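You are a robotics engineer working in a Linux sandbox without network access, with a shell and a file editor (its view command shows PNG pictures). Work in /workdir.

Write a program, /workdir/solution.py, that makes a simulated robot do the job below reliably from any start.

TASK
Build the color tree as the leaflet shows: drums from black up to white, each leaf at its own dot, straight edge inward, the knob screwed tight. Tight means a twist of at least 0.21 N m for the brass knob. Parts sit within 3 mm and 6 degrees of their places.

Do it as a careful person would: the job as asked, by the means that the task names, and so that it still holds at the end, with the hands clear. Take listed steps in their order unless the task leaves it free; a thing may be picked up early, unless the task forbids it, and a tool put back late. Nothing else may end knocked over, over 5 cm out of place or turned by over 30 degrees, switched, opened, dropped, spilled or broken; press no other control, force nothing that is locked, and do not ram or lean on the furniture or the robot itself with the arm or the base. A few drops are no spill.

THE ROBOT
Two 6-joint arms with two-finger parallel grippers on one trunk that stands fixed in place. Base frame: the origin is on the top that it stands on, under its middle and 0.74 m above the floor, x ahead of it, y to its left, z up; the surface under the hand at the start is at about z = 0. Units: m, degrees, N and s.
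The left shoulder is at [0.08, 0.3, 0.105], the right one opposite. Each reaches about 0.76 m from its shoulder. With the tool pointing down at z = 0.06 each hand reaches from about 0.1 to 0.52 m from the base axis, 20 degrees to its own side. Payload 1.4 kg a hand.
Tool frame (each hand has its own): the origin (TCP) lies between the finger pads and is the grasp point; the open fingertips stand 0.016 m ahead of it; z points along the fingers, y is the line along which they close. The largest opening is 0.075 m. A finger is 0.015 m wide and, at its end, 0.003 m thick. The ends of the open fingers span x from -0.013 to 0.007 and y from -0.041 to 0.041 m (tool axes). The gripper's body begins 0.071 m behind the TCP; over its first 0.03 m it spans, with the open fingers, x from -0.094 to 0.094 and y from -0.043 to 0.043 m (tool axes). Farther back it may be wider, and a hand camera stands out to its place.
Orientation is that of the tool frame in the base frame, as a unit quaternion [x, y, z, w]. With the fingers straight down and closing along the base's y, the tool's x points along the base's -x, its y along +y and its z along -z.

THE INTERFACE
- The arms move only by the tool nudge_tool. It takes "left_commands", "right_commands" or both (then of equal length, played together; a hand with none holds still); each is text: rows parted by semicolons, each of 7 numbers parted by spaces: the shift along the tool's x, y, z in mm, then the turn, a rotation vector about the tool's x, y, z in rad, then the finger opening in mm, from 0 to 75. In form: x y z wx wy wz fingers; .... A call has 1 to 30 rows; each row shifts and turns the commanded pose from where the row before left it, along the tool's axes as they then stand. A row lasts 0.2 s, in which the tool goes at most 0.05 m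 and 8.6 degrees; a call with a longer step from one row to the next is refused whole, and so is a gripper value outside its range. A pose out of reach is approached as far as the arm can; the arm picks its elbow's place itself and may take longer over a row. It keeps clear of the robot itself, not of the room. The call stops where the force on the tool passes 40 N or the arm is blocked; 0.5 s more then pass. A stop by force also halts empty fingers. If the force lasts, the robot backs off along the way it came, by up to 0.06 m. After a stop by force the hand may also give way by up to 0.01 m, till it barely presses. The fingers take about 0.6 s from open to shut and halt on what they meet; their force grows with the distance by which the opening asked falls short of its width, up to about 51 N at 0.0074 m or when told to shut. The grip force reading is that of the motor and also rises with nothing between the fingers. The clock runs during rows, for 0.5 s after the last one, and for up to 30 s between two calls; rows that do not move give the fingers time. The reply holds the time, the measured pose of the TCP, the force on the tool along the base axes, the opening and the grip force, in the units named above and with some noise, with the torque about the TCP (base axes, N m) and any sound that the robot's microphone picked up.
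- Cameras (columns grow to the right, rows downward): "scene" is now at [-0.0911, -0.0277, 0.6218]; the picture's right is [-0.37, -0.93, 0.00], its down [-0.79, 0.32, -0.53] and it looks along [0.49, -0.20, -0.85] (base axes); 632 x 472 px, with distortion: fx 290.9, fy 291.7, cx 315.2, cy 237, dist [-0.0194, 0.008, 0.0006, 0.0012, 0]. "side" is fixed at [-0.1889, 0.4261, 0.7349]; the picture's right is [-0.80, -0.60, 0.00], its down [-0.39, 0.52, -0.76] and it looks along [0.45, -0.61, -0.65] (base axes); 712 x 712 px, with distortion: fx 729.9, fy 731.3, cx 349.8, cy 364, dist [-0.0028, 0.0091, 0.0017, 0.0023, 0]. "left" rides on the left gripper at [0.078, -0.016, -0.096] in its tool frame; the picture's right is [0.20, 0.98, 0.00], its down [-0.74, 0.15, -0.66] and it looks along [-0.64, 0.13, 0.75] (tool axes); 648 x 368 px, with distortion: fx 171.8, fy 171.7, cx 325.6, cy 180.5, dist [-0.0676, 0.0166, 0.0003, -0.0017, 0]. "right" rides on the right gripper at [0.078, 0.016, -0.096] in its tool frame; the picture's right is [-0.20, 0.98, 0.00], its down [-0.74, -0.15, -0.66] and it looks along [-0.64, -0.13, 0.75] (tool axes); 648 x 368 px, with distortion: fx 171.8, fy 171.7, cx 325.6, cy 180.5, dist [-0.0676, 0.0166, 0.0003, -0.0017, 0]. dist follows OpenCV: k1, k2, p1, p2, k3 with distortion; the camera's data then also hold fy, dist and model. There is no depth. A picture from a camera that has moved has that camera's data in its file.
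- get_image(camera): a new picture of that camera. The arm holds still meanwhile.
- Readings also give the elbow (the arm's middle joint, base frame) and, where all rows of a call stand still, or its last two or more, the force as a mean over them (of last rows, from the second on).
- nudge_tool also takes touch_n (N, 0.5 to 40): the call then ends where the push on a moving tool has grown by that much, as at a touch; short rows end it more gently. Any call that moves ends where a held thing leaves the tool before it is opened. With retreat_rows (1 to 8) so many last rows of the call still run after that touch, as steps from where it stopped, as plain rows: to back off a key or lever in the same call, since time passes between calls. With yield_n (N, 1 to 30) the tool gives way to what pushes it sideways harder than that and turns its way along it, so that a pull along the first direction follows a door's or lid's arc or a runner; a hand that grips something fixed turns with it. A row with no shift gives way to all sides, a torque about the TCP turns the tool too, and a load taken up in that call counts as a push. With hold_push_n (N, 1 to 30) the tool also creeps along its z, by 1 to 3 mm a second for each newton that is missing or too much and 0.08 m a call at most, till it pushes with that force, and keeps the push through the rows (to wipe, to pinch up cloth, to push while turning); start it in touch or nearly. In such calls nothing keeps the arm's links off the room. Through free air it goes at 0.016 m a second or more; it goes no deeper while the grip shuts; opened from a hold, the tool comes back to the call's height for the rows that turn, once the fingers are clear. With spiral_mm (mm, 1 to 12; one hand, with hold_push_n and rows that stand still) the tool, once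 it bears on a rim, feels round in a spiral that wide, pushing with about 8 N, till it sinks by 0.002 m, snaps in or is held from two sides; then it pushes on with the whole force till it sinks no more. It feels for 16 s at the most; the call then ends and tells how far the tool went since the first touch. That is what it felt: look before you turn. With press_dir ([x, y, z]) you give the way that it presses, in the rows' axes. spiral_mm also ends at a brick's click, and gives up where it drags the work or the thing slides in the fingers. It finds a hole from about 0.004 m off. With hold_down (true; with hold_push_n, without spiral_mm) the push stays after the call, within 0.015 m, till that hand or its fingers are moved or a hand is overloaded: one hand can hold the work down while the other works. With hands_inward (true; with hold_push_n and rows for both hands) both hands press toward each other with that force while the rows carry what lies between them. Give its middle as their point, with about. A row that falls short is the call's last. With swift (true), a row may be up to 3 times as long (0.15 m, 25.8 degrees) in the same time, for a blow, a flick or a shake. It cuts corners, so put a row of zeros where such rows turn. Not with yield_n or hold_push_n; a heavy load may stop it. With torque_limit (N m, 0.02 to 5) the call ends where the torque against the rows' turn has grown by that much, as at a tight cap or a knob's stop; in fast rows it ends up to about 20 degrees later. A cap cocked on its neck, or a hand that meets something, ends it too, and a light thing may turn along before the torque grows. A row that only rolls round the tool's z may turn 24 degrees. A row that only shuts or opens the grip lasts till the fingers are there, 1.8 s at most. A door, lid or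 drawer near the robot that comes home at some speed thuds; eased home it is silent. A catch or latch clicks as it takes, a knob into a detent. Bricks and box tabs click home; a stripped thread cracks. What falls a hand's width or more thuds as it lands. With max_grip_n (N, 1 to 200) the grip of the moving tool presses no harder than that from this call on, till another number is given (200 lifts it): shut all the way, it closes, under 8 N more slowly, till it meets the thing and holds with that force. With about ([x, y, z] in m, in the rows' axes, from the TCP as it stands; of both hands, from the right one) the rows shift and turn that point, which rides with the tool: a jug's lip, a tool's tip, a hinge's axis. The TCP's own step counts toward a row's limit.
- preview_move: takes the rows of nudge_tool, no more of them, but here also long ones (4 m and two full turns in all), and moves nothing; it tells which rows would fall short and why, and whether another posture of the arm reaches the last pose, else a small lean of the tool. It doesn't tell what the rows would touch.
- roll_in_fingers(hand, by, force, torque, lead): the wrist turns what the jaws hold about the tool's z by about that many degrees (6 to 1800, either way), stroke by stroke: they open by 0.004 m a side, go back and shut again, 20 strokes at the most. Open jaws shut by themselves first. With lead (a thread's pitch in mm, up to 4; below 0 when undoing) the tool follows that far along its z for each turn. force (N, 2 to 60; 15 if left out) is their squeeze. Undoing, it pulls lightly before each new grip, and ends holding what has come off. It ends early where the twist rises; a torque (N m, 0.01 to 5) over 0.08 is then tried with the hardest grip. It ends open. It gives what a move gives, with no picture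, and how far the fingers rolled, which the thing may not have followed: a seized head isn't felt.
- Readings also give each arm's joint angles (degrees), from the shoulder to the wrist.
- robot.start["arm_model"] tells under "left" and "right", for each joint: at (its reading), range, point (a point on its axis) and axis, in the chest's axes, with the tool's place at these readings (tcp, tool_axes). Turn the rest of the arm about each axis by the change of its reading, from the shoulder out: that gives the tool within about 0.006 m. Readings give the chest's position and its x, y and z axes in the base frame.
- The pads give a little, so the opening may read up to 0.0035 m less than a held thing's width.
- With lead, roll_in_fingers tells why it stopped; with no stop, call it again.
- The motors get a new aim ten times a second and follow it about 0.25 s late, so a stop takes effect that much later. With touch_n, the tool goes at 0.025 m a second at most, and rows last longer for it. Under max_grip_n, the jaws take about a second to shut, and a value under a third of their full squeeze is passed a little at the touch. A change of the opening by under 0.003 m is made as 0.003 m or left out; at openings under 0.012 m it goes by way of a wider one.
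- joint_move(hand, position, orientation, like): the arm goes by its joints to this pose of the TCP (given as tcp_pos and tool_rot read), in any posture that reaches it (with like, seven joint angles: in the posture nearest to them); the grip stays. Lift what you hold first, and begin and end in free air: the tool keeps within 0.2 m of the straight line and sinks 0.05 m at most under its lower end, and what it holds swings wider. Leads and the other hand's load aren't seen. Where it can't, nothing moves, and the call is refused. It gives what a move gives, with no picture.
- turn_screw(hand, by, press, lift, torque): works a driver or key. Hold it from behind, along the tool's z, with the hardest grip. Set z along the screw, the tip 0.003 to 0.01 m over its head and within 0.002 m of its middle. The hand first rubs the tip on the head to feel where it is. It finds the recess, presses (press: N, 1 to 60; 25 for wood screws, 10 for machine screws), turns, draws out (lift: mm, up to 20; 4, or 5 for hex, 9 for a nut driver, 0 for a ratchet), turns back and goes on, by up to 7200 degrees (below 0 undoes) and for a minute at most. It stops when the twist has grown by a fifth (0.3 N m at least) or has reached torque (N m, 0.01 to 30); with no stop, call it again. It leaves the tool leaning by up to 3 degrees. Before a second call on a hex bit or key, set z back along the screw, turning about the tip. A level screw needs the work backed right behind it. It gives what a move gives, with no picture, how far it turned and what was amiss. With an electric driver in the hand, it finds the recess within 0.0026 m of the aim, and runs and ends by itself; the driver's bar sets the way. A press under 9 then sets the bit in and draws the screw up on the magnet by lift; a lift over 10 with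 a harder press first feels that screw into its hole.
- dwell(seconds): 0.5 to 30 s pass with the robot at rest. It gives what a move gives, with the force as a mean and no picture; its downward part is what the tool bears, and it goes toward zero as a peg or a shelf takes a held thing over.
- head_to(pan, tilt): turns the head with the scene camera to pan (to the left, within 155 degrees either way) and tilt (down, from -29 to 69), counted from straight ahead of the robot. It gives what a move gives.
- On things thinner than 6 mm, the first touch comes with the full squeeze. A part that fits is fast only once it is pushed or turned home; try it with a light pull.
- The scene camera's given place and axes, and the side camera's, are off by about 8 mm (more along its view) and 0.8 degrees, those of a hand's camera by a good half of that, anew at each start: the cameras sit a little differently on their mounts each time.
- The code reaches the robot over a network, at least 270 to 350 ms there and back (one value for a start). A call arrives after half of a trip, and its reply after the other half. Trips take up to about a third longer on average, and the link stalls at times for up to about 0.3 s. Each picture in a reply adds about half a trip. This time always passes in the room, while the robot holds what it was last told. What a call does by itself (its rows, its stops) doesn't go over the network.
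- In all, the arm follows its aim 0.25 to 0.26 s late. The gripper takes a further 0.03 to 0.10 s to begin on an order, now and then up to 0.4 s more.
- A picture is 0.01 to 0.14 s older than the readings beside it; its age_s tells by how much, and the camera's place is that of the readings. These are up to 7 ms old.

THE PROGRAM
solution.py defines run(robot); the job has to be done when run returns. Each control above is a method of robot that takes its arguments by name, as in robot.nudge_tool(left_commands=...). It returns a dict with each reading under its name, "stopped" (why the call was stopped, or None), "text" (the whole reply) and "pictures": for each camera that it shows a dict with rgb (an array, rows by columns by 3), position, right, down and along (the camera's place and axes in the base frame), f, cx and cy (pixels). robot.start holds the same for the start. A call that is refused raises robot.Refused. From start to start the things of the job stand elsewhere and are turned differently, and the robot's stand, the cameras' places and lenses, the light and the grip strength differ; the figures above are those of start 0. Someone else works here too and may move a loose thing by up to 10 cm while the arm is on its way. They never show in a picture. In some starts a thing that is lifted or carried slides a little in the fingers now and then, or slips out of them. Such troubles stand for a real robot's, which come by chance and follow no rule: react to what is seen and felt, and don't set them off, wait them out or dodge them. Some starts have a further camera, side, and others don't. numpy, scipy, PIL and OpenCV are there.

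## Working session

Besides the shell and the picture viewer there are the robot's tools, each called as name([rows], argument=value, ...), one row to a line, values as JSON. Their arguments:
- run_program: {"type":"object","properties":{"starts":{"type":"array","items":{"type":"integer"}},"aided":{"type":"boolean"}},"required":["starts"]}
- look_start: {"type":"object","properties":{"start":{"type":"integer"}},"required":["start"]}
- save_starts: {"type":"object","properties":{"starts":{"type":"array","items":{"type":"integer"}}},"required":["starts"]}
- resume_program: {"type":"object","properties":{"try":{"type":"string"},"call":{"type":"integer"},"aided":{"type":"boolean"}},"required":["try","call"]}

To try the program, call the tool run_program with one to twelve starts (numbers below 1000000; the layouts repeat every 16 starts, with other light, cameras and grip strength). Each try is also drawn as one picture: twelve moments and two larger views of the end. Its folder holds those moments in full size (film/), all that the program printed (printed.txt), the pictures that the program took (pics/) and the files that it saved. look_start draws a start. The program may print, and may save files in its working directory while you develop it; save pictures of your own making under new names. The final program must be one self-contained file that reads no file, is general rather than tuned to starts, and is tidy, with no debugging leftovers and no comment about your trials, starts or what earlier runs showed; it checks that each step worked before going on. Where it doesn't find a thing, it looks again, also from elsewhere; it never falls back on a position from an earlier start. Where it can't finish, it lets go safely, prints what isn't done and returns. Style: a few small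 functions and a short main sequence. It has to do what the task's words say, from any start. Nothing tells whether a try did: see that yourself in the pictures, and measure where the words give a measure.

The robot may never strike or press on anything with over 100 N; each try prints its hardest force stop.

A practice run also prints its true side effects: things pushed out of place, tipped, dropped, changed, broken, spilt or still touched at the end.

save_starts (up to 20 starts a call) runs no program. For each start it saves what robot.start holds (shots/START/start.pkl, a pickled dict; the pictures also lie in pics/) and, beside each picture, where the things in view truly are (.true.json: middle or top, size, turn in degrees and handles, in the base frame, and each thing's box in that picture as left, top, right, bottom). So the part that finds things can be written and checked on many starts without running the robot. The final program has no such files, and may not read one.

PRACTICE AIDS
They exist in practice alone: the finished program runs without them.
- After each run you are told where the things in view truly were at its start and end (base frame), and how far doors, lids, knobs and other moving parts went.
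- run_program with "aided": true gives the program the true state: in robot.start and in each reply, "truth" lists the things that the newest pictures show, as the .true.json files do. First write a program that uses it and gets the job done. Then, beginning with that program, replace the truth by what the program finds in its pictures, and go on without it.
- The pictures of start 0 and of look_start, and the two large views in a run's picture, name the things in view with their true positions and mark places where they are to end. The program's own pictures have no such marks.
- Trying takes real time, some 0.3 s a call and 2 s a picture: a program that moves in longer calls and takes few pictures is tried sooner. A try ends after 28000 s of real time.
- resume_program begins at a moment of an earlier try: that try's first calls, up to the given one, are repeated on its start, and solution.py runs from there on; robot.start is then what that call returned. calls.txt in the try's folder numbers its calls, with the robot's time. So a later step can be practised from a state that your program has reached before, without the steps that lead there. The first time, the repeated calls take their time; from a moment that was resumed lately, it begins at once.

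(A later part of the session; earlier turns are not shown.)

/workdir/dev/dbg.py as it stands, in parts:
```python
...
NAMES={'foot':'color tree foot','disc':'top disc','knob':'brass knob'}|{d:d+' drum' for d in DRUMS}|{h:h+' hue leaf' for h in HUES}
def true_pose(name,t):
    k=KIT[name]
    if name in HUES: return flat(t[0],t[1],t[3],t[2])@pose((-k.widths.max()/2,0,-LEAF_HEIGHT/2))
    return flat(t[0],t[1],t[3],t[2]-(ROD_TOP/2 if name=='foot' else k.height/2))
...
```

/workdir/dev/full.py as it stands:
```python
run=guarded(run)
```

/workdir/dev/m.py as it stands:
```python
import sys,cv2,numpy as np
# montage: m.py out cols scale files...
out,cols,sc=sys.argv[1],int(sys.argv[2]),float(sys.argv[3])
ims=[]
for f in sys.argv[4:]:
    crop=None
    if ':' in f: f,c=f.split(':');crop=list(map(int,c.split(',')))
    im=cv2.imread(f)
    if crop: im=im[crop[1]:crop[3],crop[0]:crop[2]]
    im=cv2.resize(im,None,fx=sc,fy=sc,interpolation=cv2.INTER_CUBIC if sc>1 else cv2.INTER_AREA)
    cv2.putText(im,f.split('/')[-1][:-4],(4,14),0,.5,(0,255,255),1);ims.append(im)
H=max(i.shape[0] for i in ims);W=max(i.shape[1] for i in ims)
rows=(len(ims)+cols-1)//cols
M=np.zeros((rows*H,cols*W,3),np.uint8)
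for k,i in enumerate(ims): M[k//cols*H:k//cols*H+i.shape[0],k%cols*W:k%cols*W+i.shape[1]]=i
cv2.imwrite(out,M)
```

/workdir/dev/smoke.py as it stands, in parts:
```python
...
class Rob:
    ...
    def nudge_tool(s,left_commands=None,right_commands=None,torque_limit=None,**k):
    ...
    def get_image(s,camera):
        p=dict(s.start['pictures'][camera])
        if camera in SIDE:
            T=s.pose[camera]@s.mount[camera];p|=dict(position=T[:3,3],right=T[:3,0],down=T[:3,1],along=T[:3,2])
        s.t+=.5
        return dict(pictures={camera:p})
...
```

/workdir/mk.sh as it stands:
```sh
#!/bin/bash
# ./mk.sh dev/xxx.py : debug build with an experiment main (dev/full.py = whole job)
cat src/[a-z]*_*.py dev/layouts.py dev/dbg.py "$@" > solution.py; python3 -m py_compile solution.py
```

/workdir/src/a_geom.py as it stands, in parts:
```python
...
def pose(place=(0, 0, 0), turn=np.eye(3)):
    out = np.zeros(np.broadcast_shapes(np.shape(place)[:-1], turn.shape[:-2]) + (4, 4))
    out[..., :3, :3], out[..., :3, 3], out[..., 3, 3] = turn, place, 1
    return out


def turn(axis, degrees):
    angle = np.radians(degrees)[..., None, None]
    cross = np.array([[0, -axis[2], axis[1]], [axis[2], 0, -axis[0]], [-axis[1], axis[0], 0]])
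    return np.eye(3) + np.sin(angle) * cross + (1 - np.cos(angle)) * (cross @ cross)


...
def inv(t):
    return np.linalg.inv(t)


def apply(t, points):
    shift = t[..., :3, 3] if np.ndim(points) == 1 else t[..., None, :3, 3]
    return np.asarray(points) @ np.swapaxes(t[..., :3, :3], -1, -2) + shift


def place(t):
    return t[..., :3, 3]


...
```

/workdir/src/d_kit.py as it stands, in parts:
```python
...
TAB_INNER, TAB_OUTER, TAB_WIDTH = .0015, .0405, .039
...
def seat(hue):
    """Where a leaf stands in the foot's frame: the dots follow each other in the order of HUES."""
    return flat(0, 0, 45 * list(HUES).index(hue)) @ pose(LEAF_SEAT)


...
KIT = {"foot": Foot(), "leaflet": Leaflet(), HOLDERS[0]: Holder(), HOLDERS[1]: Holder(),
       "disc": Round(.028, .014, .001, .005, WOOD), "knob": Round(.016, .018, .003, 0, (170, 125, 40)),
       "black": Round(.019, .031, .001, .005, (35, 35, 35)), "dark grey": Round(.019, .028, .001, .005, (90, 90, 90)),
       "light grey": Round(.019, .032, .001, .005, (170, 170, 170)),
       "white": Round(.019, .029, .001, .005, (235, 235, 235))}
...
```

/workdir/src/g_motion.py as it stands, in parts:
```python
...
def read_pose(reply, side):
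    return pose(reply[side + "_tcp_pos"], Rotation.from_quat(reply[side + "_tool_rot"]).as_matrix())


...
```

View /workdir/v/a.png

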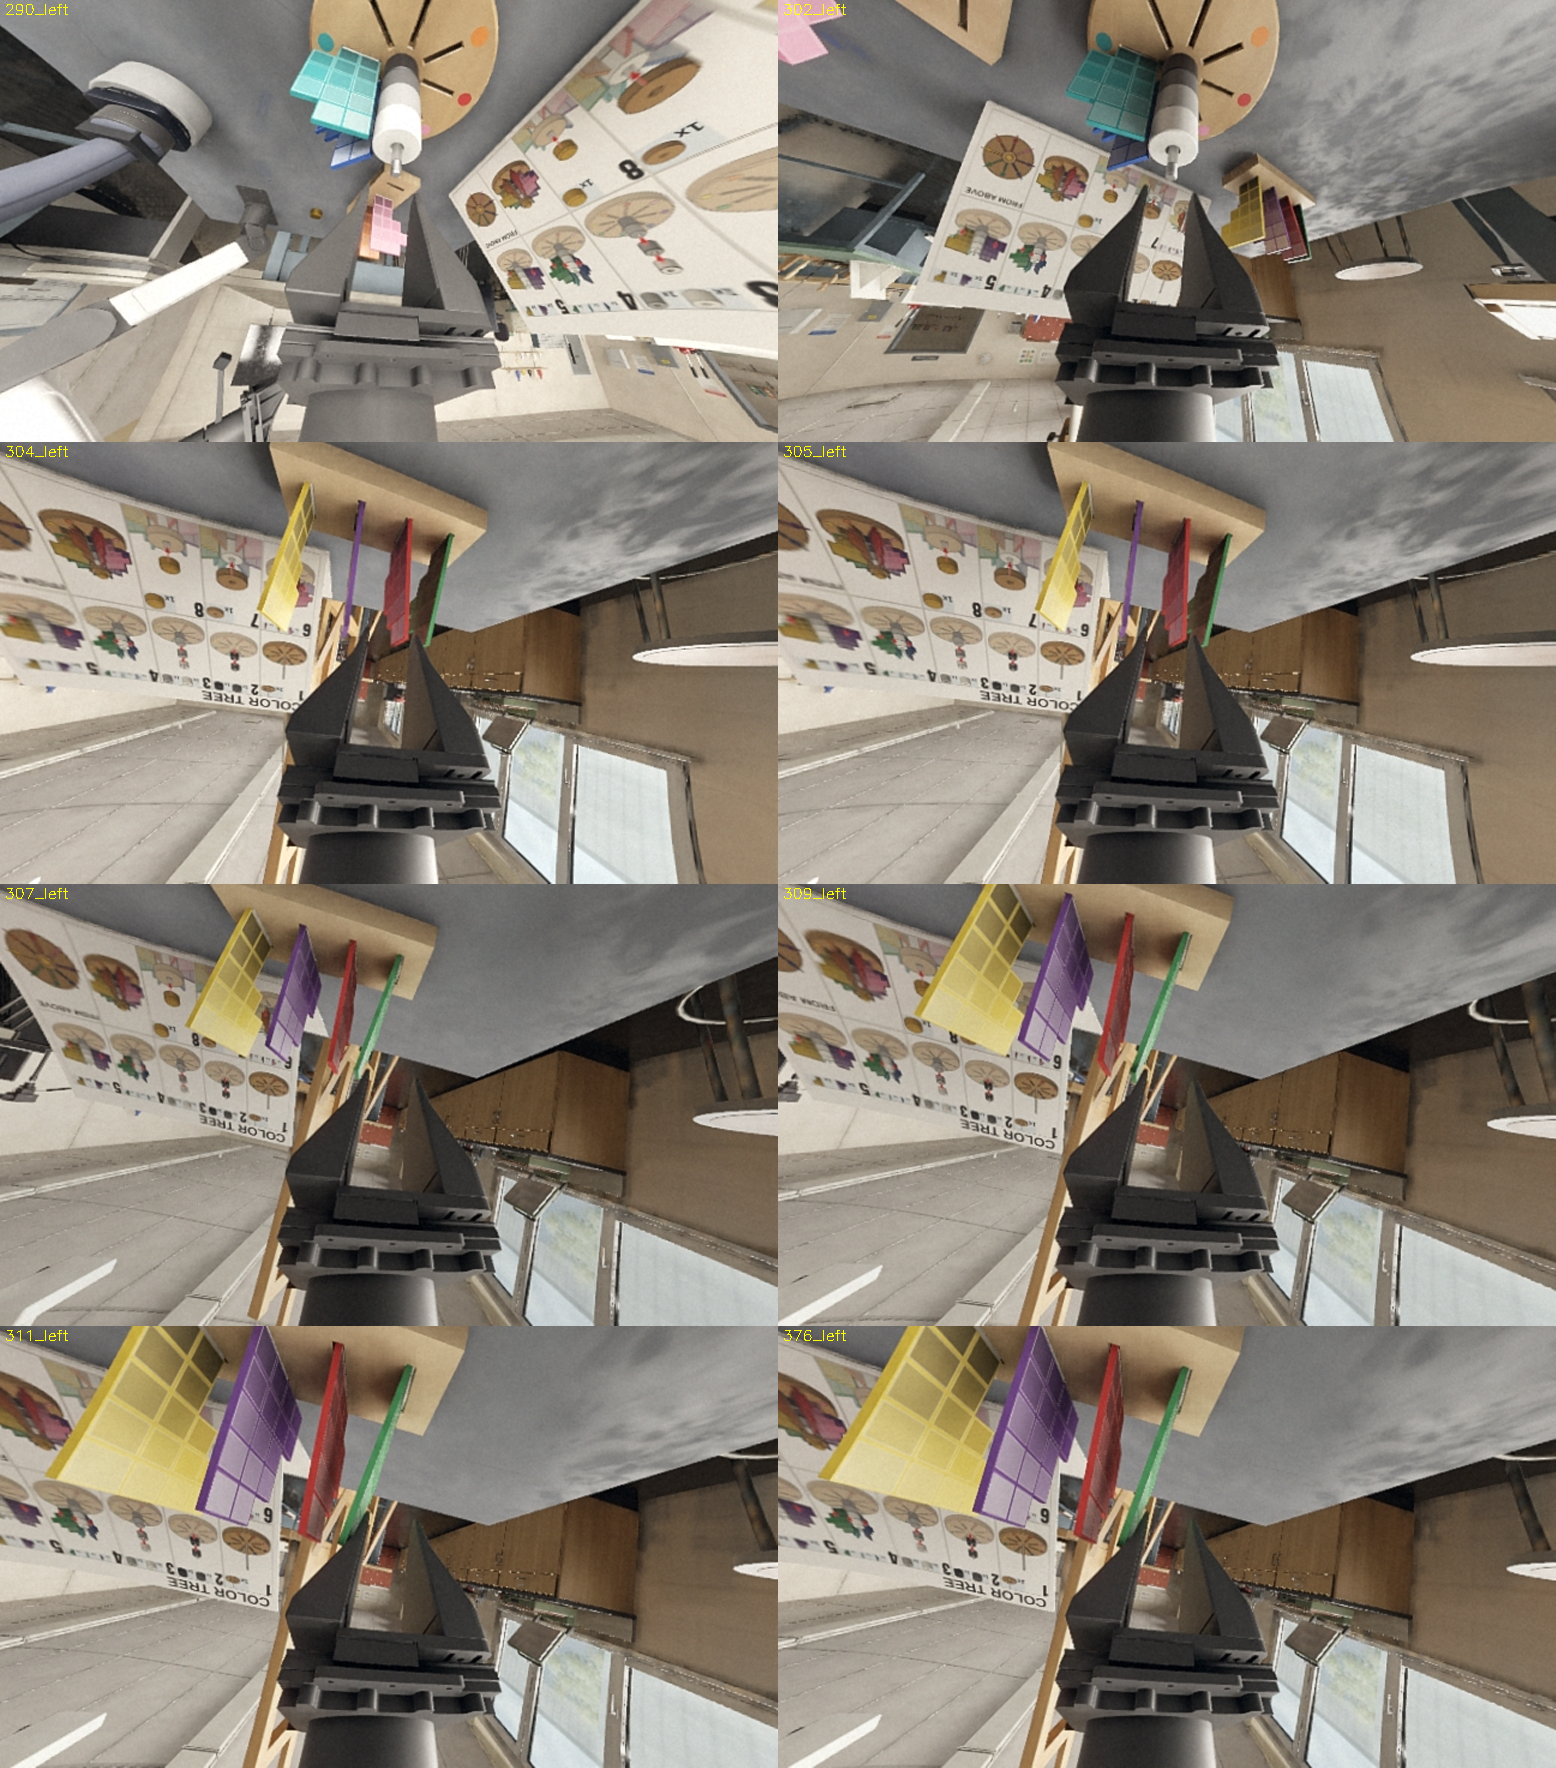

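View /workdir/v/b.png

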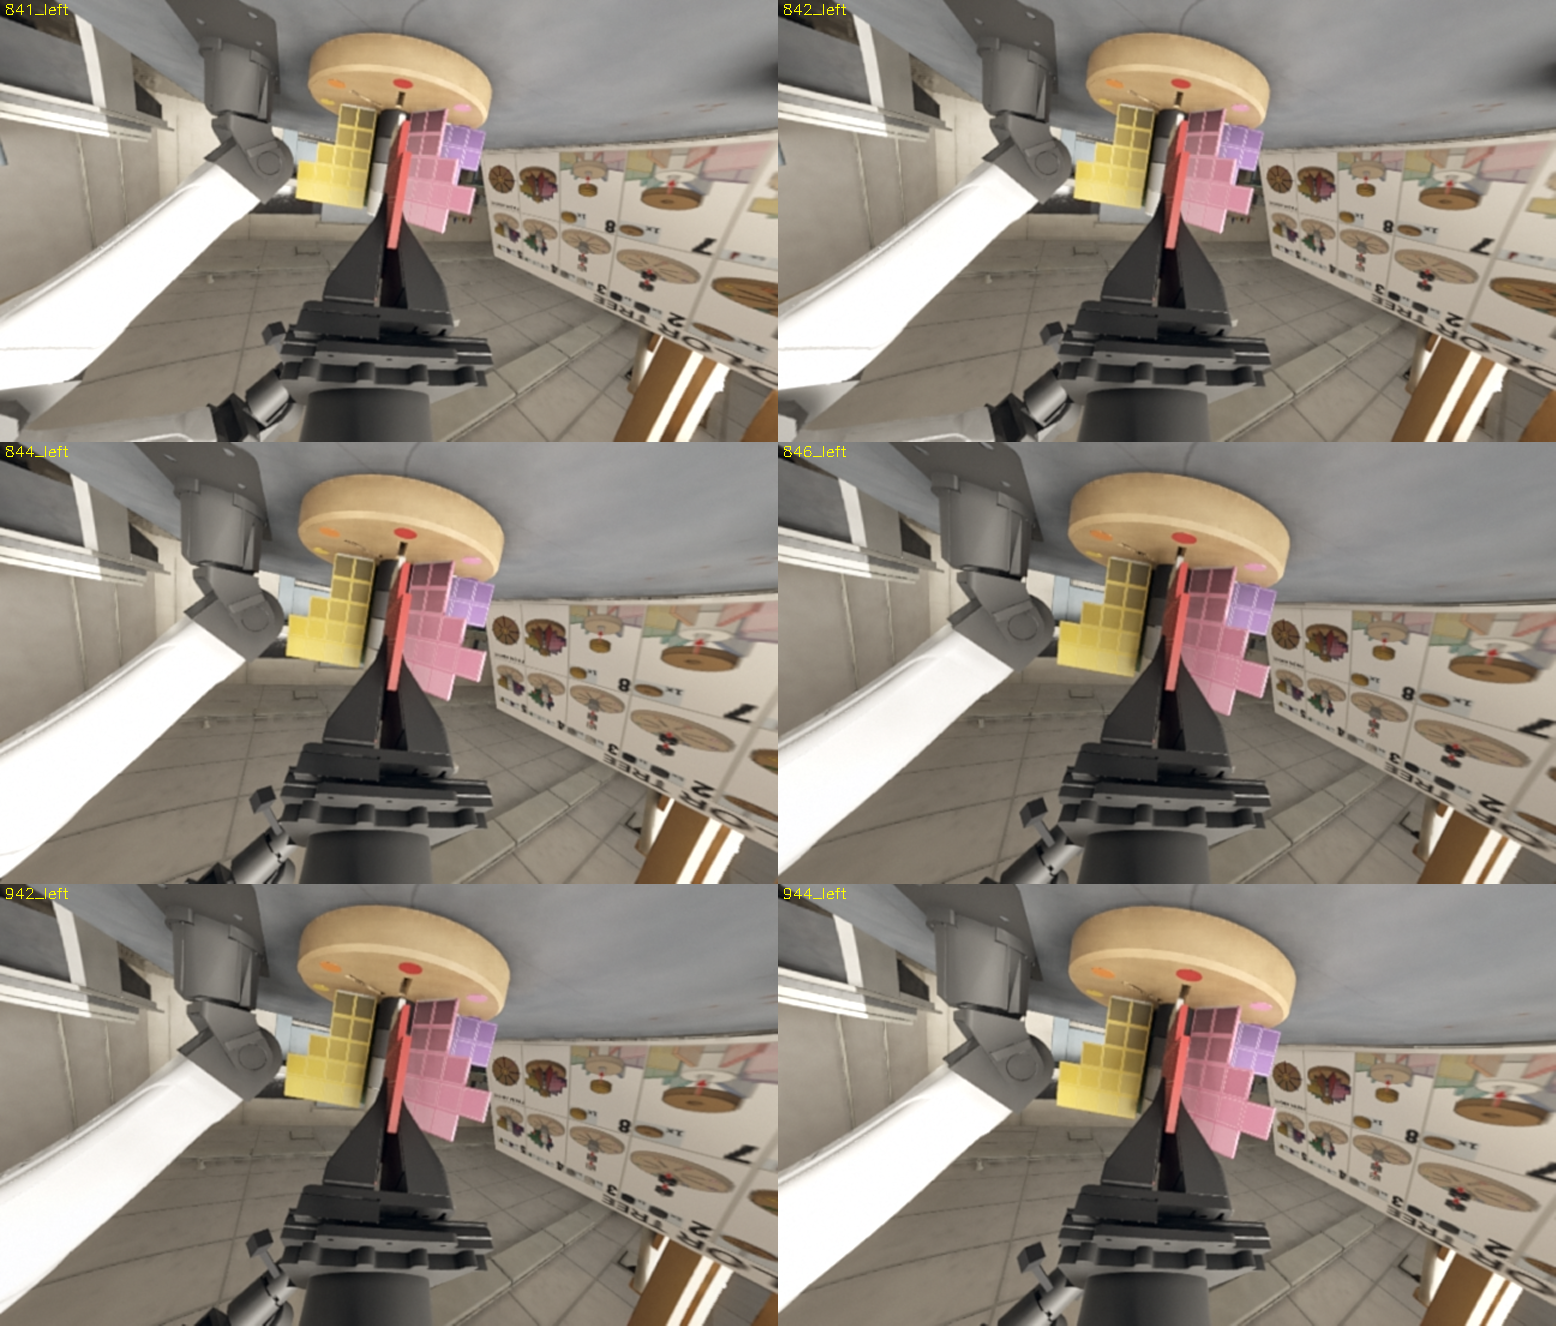

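```bash
cd /workdir && P=runs/044_start156/pics; python3 dev/m.py v/a.png 2 1.2 $P/827_left.png $P/829_left.png $P/831_left.png $P/833_left.png $P/837_right.png $P/824_right.png; python3 dev/m.py v/b.png 3 3.2 $P/823_scene.png:250,90,410,250 $P/840_scene.png:330,150,490,310 $P/854_scene.png:330,150,490,310 $P/938_scene.png:330,150,490,310 $P/766_scene.png:330,120,490,280 $P/794_scene.png:330,120,490,280; sed -n 752,800p runs/044_start156/calls.txt | awk '{printf "%s:%s:%s ", $1,$2,substr($4,1,3)}'; cat dev/peek.py; sed -n 88,125p src/d_kit.py
```

```text
752:1965.2:nud 753:1965.6:get 754:1971.7:nud 755:1981.1:nud 756:1983.3:nud 757:1983.7:get 758:1987.2:nud 759:1987.5:get 760:1991.1:nud 761:1991.4:get 762:1994.6:nud 763:1996.5:nud 764:1998.3:nud 765:2000.1:nud 766:2009.0:nud 767:2009.4:get 768:2010.0:get 769:2017.1:nud 770:2018.2:nud 771:2018.5:get 772:2022.1:nud 773:2022.4:get 774:2026.2:nud 775:2026.5:get 776:2030.0:nud 777:2030.4:get 778:2032.5:nud 779:2034.4:nud 780:2036.0:nud 781:2036.3:get 782:2040.1:nud 783:2045.6:nud 784:2045.9:get 785:2046.5:get 786:2047.1:get 787:2050.7:nud 788:2051.0:get 789:2054.4:nud 790:2054.8:get 791:2058.1:nud 792:2061.6:nud 793:2065.0:nud 794:2069.1:nud 795:2072.7:nud 796:2076.2:nud 797:2079.4:nud 798:2079.7:get 799:2080.3:get 800:2080.9:get def run(robot):
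    s=robot.start;print({k:s[k] for k in s if k.startswith('left') or k=='time_s'})
    def show(tag):
        T={}
        for cam in ('left','scene'):
            T|={t['name']:[*t['centre'],t['yaw'],t['tilt']] for t in robot.get_image(camera=cam)['truth']}
        F=true_pose('foot',T[NAMES['foot']]);F[2,3]=0
        for h in ('pink','red','purple'): print(tag,h,T[NAMES[h]],mm(inv(F@seat(h))@true_pose(h,T[NAMES[h]])))
        print([T.get(NAMES[d]) for d in DRUMS])
    show('now')

class Leaf:
    """Its frame lies at the foot of the straight edge: x points to the stepped edge, z up."""
    span, opening = 2 * LEAF_HALF, .028

    def __init__(self, hue, rows):
        self.colour, self.widths = HUES[hue], CHIP_WIDTH * np.array(rows)
        self.levels = TAB_HEIGHT + CHIP_HEIGHT * np.arange(len(rows) + 1)
        corners = [(TAB_INNER, 0), (TAB_OUTER, 0), (TAB_OUTER, TAB_HEIGHT)]
        for width, low, high in zip(self.widths, self.levels, self.levels[1:]):
            corners += [(width, low), (width, high)]
        corners += [(0, LEAF_HEIGHT), (0, TAB_HEIGHT), (TAB_INNER, TAB_HEIGHT)]
        self.corners = np.insert(list(dict.fromkeys(corners)), 1, 0, 1)
        self.balls = np.array([(x, 0, z, .007) for width, z in zip([.042, *self.widths], self.levels - .008)
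                               for x in np.arange(.006, width, .015)])

    def outline(self, eye):
        near = LEAF_HALF * Y * np.sign(eye[1])
        neck = np.array([[TAB_INNER, 0, TAB_HEIGHT], [TAB_OUTER, 0, TAB_HEIGHT]])
        onto_chips = dict(outward=-Z, step=tone(self.colour) - tone((230, 230, 230)), weight=.3)
        parts = [line(*neck + near, count=4, **onto_chips)]
        for end, out in zip(neck, (-X, X)):
            if (eye - end) @ out > 0:
                parts.append(line(end - near, end + near, count=2, **onto_chips))
        for before, a, b in zip(np.roll(self.corners, 1, 0), self.corners, np.roll(self.corners, -1, 0)):
            out, last = np.cross(Y, unit(b - a)), np.cross(Y, unit(a - before))
            count, facing = round(length(b - a) / .006), (eye - a) @ out > 0
            style = dict(step=chroma(self.colour) if max(a[2], b[2]) > TAB_HEIGHT else (0, 0, 0), weight=.3)
            face = -near if facing else near
            parts.append(line(a + face, b + face, out + unit(face), count, **style))
            if facing != ((eye - a) @ last > 0) and out @ (a - before) > 0:
                parts.append(line(a - near, a + near, out + last, 2, **style))
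        return np.vstack(parts)

    def solids(self, frame):
        return [block((0, -LEAF_HALF, 0), (self.widths.max(), LEAF_HALF, LEAF_HEIGHT), frame)]
```

View /workdir/v/a.png

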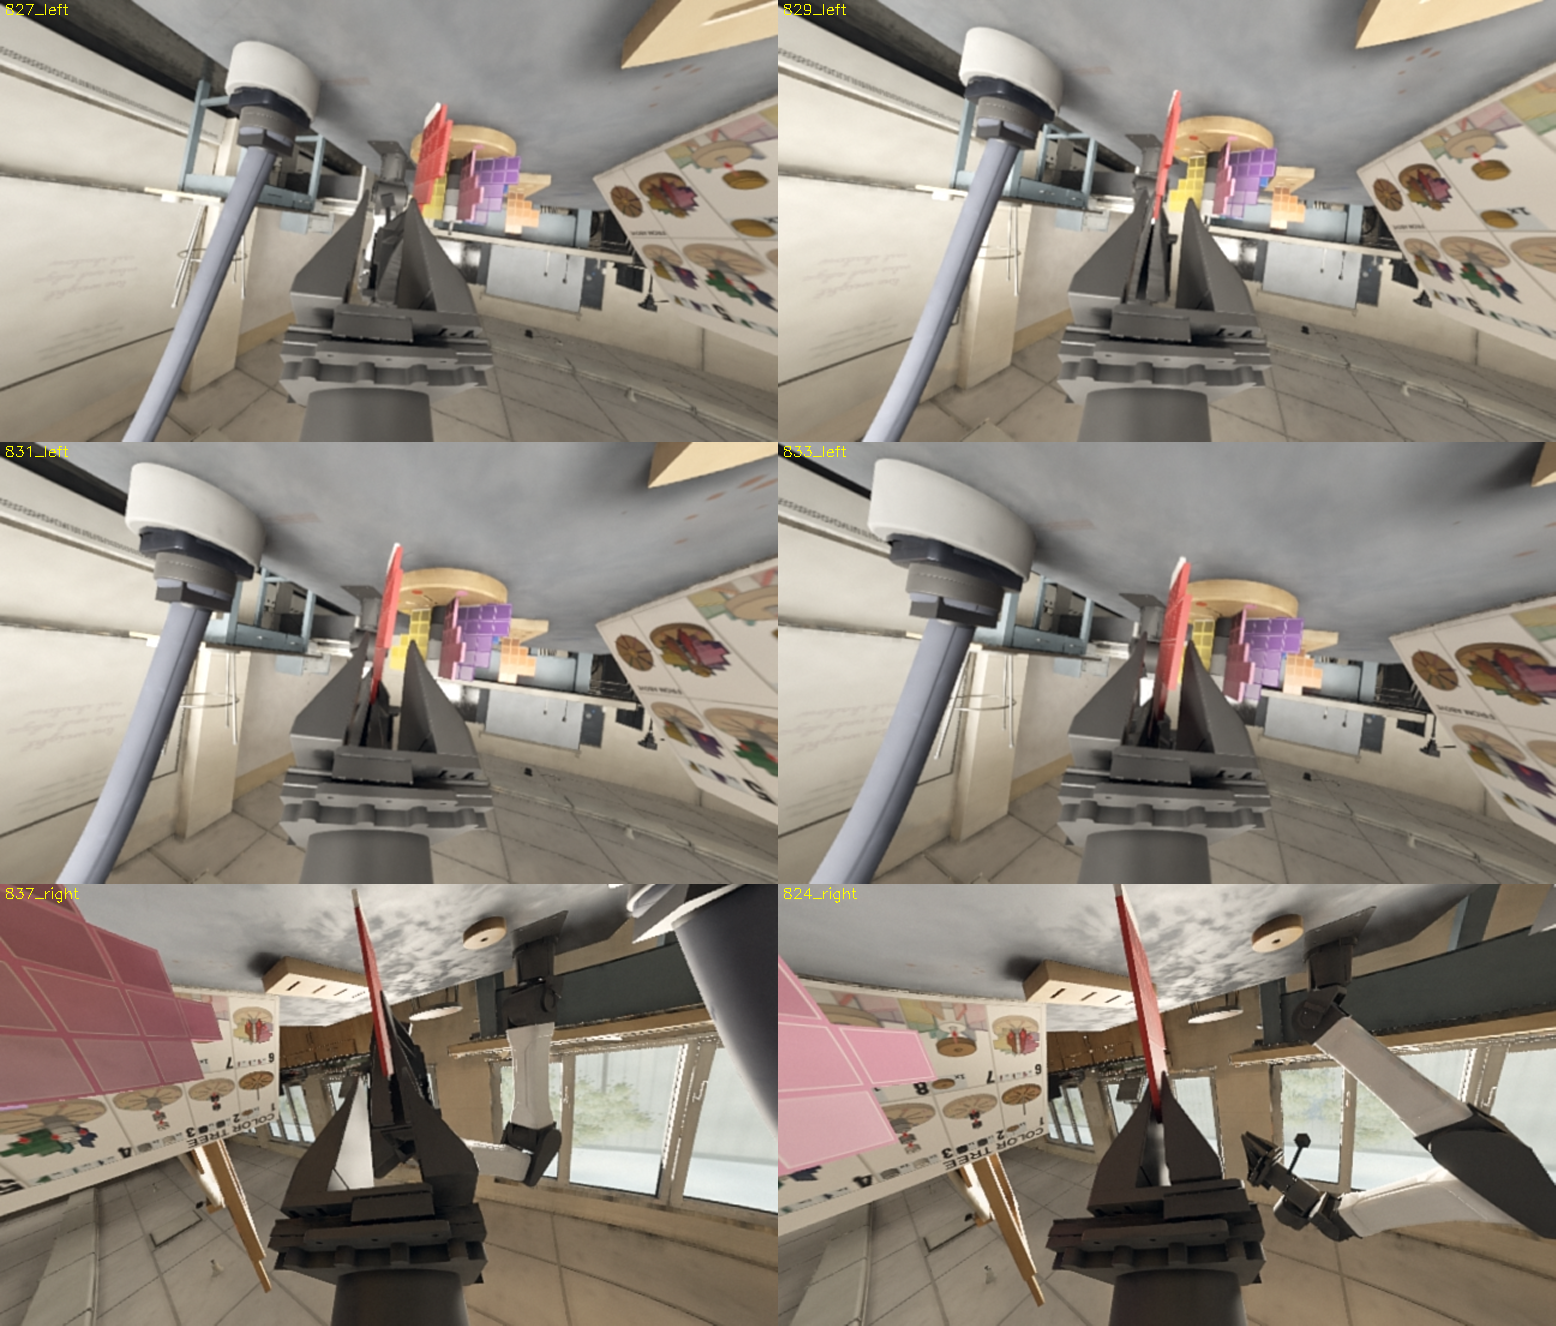

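View /workdir/v/b.png

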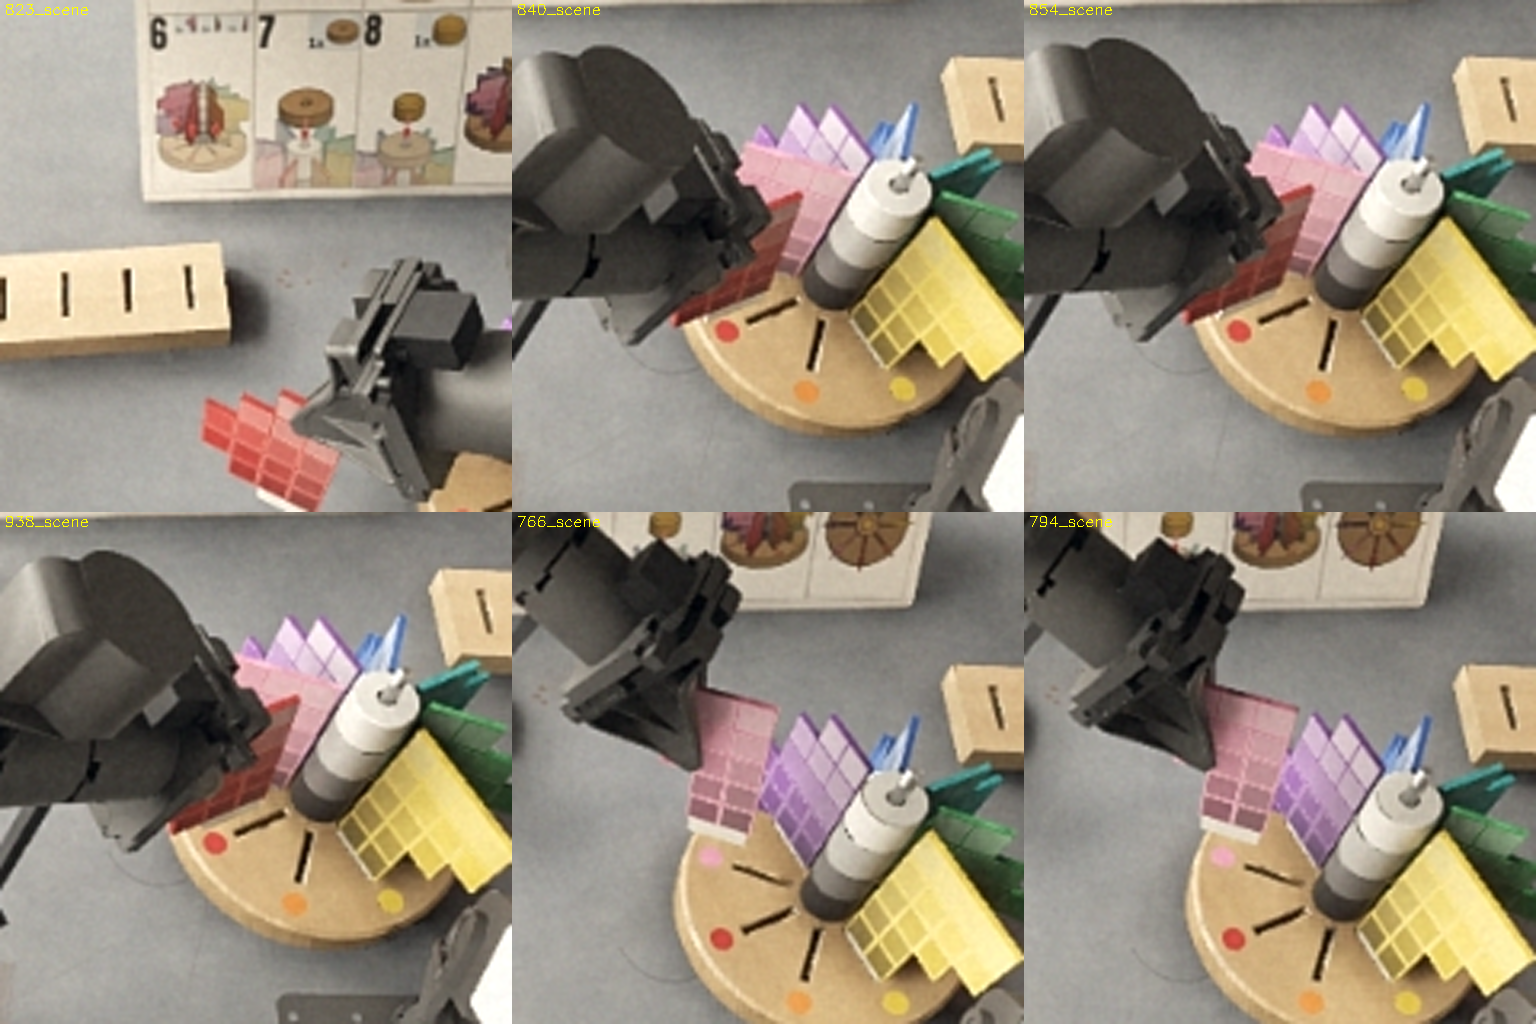

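```bash
cd /workdir && cat > dev/peek.py <<'E'
def run(robot):
    s=robot.start;print({k:s[k] for k in s if k.startswith('left') or k=='time_s'})
    hue='red';mid=KIT[hue].corners.max(0)/2
    def want(out,up,lean):
        c=pose(TAB_OUTER*X);return pose((out,0,up))@c@pose(turn=turn(Y,lean))@inv(c)
    def show(tag,W):
        T={}
        for cam in ('left','scene'):
            T|={t['name']:[*t['centre'],t['yaw'],t['tilt']] for t in robot.get_image(camera=cam)['truth']}
        F=true_pose('foot',T[NAMES['foot']]);F[2,3]=0
        t=T[NAMES[hue]]
        print(tag,t,T[NAMES['foot']],'centre - wanted',((apply(inv(F@seat(hue)),np.array(t[:3]))-apply(W,mid))*1000).round(1))
        return F
    F=show('now',want(-.002,.02,8))
    aim=read_pose(s,'left');start=aim
    for k in range(5):
        d=aim[:3,:3].T@np.array([0,0,-3.])
        r=robot.nudge_tool(left_commands=';'.join(['%f %f %f 0 0 0 0'%tuple(d/3)]*3+['0 0 0 0 0 0 0']*2))
        print(((np.array(r['left_tcp_pos'])-place(start))*1000).round(1),r['left_contact_force'],r['left_moment'])
        show('down %d'%(3*k+3),want(-.002,.02-.003*(k+1),8))
E
./mk.sh dev/peek.py
```

```text
(no output)
```

resume_program(try="044_start156", call=791, aided=true)

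```text
start 156: the program ran to its end; ended at 2074 s after 17 calls; force stops 1, the hardest at 40 N; side effects: ct red is still touched; picture: runs/045_start156/film.png
truly, at the start (base frame, m): color tree foot middle [0.255, -0.187, 0.087], turned 114.0 degrees; black drum middle [0.22, -0.381, 0.016], turned 137.0 degrees; dark grey drum middle [0.165, -0.007, 0.014], turned -36.0 degrees; light grey drum middle [0.122, -0.436, 0.016], turned 3.0 degrees; white drum middle [0.256, -0.008, 0.015], turned -97.0 degrees; green hue leaf middle [0.386, 0.161, 0.075], turned 6.0 degrees; red hue leaf middle [0.39, 0.115, 0.076], turned 6.0 degrees; purple hue leaf middle [0.395, 0.069, 0.076], turned 6.0 degrees; yellow hue leaf middle [0.4, 0.023, 0.075], turned 6.0 degrees; blue hue leaf middle [0.405, -0.393, 0.076], turned -2.0 degrees; pink hue leaf middle [0.404, -0.439, 0.075], turned -2.0 degrees; orange hue leaf middle [0.402, -0.485, 0.075], turned -2.0 degrees; teal hue leaf middle [0.39, -0.53, 0.075], turned -2.0 degrees; top disc middle [0.126, 0.159, 0.007], turned 91.0 degrees; brass knob middle [0.249, -0.59, 0.009], turned 11.0 degrees; leaf holder middle [0.372, 0.09, 0.012], turned -84.0 degrees
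truly, at the end (base frame, m): color tree foot middle [0.221, -0.24, 0.087], turned -155.0 degrees; black drum middle [0.221, -0.24, 0.042], turned 0.0 degrees; dark grey drum middle [0.221, -0.239, 0.071], turned 19.0 degrees; light grey drum middle [0.221, -0.239, 0.101], turned -124.0 degrees; white drum middle [0.221, -0.239, 0.132], turned -35.0 degrees; green hue leaf middle [0.201, -0.303, 0.078], turned -110.0 degrees; red hue leaf middle [0.189, -0.172, 0.093], turned 111.0 degrees; purple hue leaf middle [0.281, -0.212, 0.078], turned 25.0 degrees; yellow hue leaf middle [0.163, -0.271, 0.078], turned -155.0 degrees; blue hue leaf middle [0.283, -0.262, 0.078], turned -20.0 degrees; pink hue leaf middle [0.243, -0.177, 0.078], turned 70.0 degrees; orange hue leaf middle [0.402, -0.485, 0.075], turned -2.0 degrees; teal hue leaf middle [0.245, -0.29, 0.078], turned -65.0 degrees; top disc middle [0.126, 0.159, 0.007], turned 91.0 degrees; brass knob middle [0.249, -0.59, 0.009], turned 11.0 degrees; leaf holder middle [0.372, 0.09, 0.012], turned -84.0 degrees
{'time_s': 2058.1, 'left_tcp_pos': [0.1765, -0.1686, 0.118], 'left_tool_rot': [0.466, 0.715, -0.311, 0.418], 'left_contact_force': [0.0, -1.7, -0.8], 'left_moment': [0.02, 0.04, -0.03], 'left_gripper_width': 0.0034, 'left_grip_force': 49.6, 'left_joint angles': [77.9, 8.3, 0.0, 118.6, -9.5, 97.3, 7.3], 'left_elbow': [0.0723, 0.2429, 0.366], "left joints allow a turn about the tool's z of": [120.0, -110.0]}
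now [0.189, -0.172, 0.099, 111.0, 8] [0.221, -0.24, 0.087, -155.0, 0] centre - wanted [2.  0.3 1.9]
[ 0.4  0.  -0.2] [0.3, -0.3, 0.0] [0.03, 0.03, -0.03]
down 3 [0.189, -0.172, 0.099, 111.0, 8] [0.221, -0.24, 0.087, -155.0, 0] centre - wanted [2.  0.3 4.9]
[ 0.5  0.3 -1.2] [0.2, -0.4, 0.7] [0.09, 0.01, -0.01]
down 6 [0.189, -0.171, 0.098, 111.0, 8] [0.221, -0.24, 0.087, -155.0, 0] centre - wanted [ 2.9 -0.2  6.9]
[ 0.3  0.8 -2.7] [-0.9, -0.3, 1.1] [0.02, 0.03, 0.01]
down 9 [0.189, -0.171, 0.097, 111.0, 8] [0.221, -0.24, 0.087, -155.0, 0] centre - wanted [ 2.9 -0.2  8.9]
[ 0.6  0.3 -3. ] [-0.9, -0.5, 0.4] [0.06, 0.02, -0.03]
down 12 [0.189, -0.172, 0.096, 111.0, 9] [0.221, -0.24, 0.087, -155.0, 0] centre - wanted [ 2.   0.3 10.9]
[ 0.3 -0.1 -6.1] [-0.1, 1.0, 0.3] [0.06, -0.02, -0.02]
down 15 [0.189, -0.172, 0.093, 111.0, 8] [0.221, -0.24, 0.087, -155.0, 0] centre - wanted [ 2.   0.3 10.9]
```

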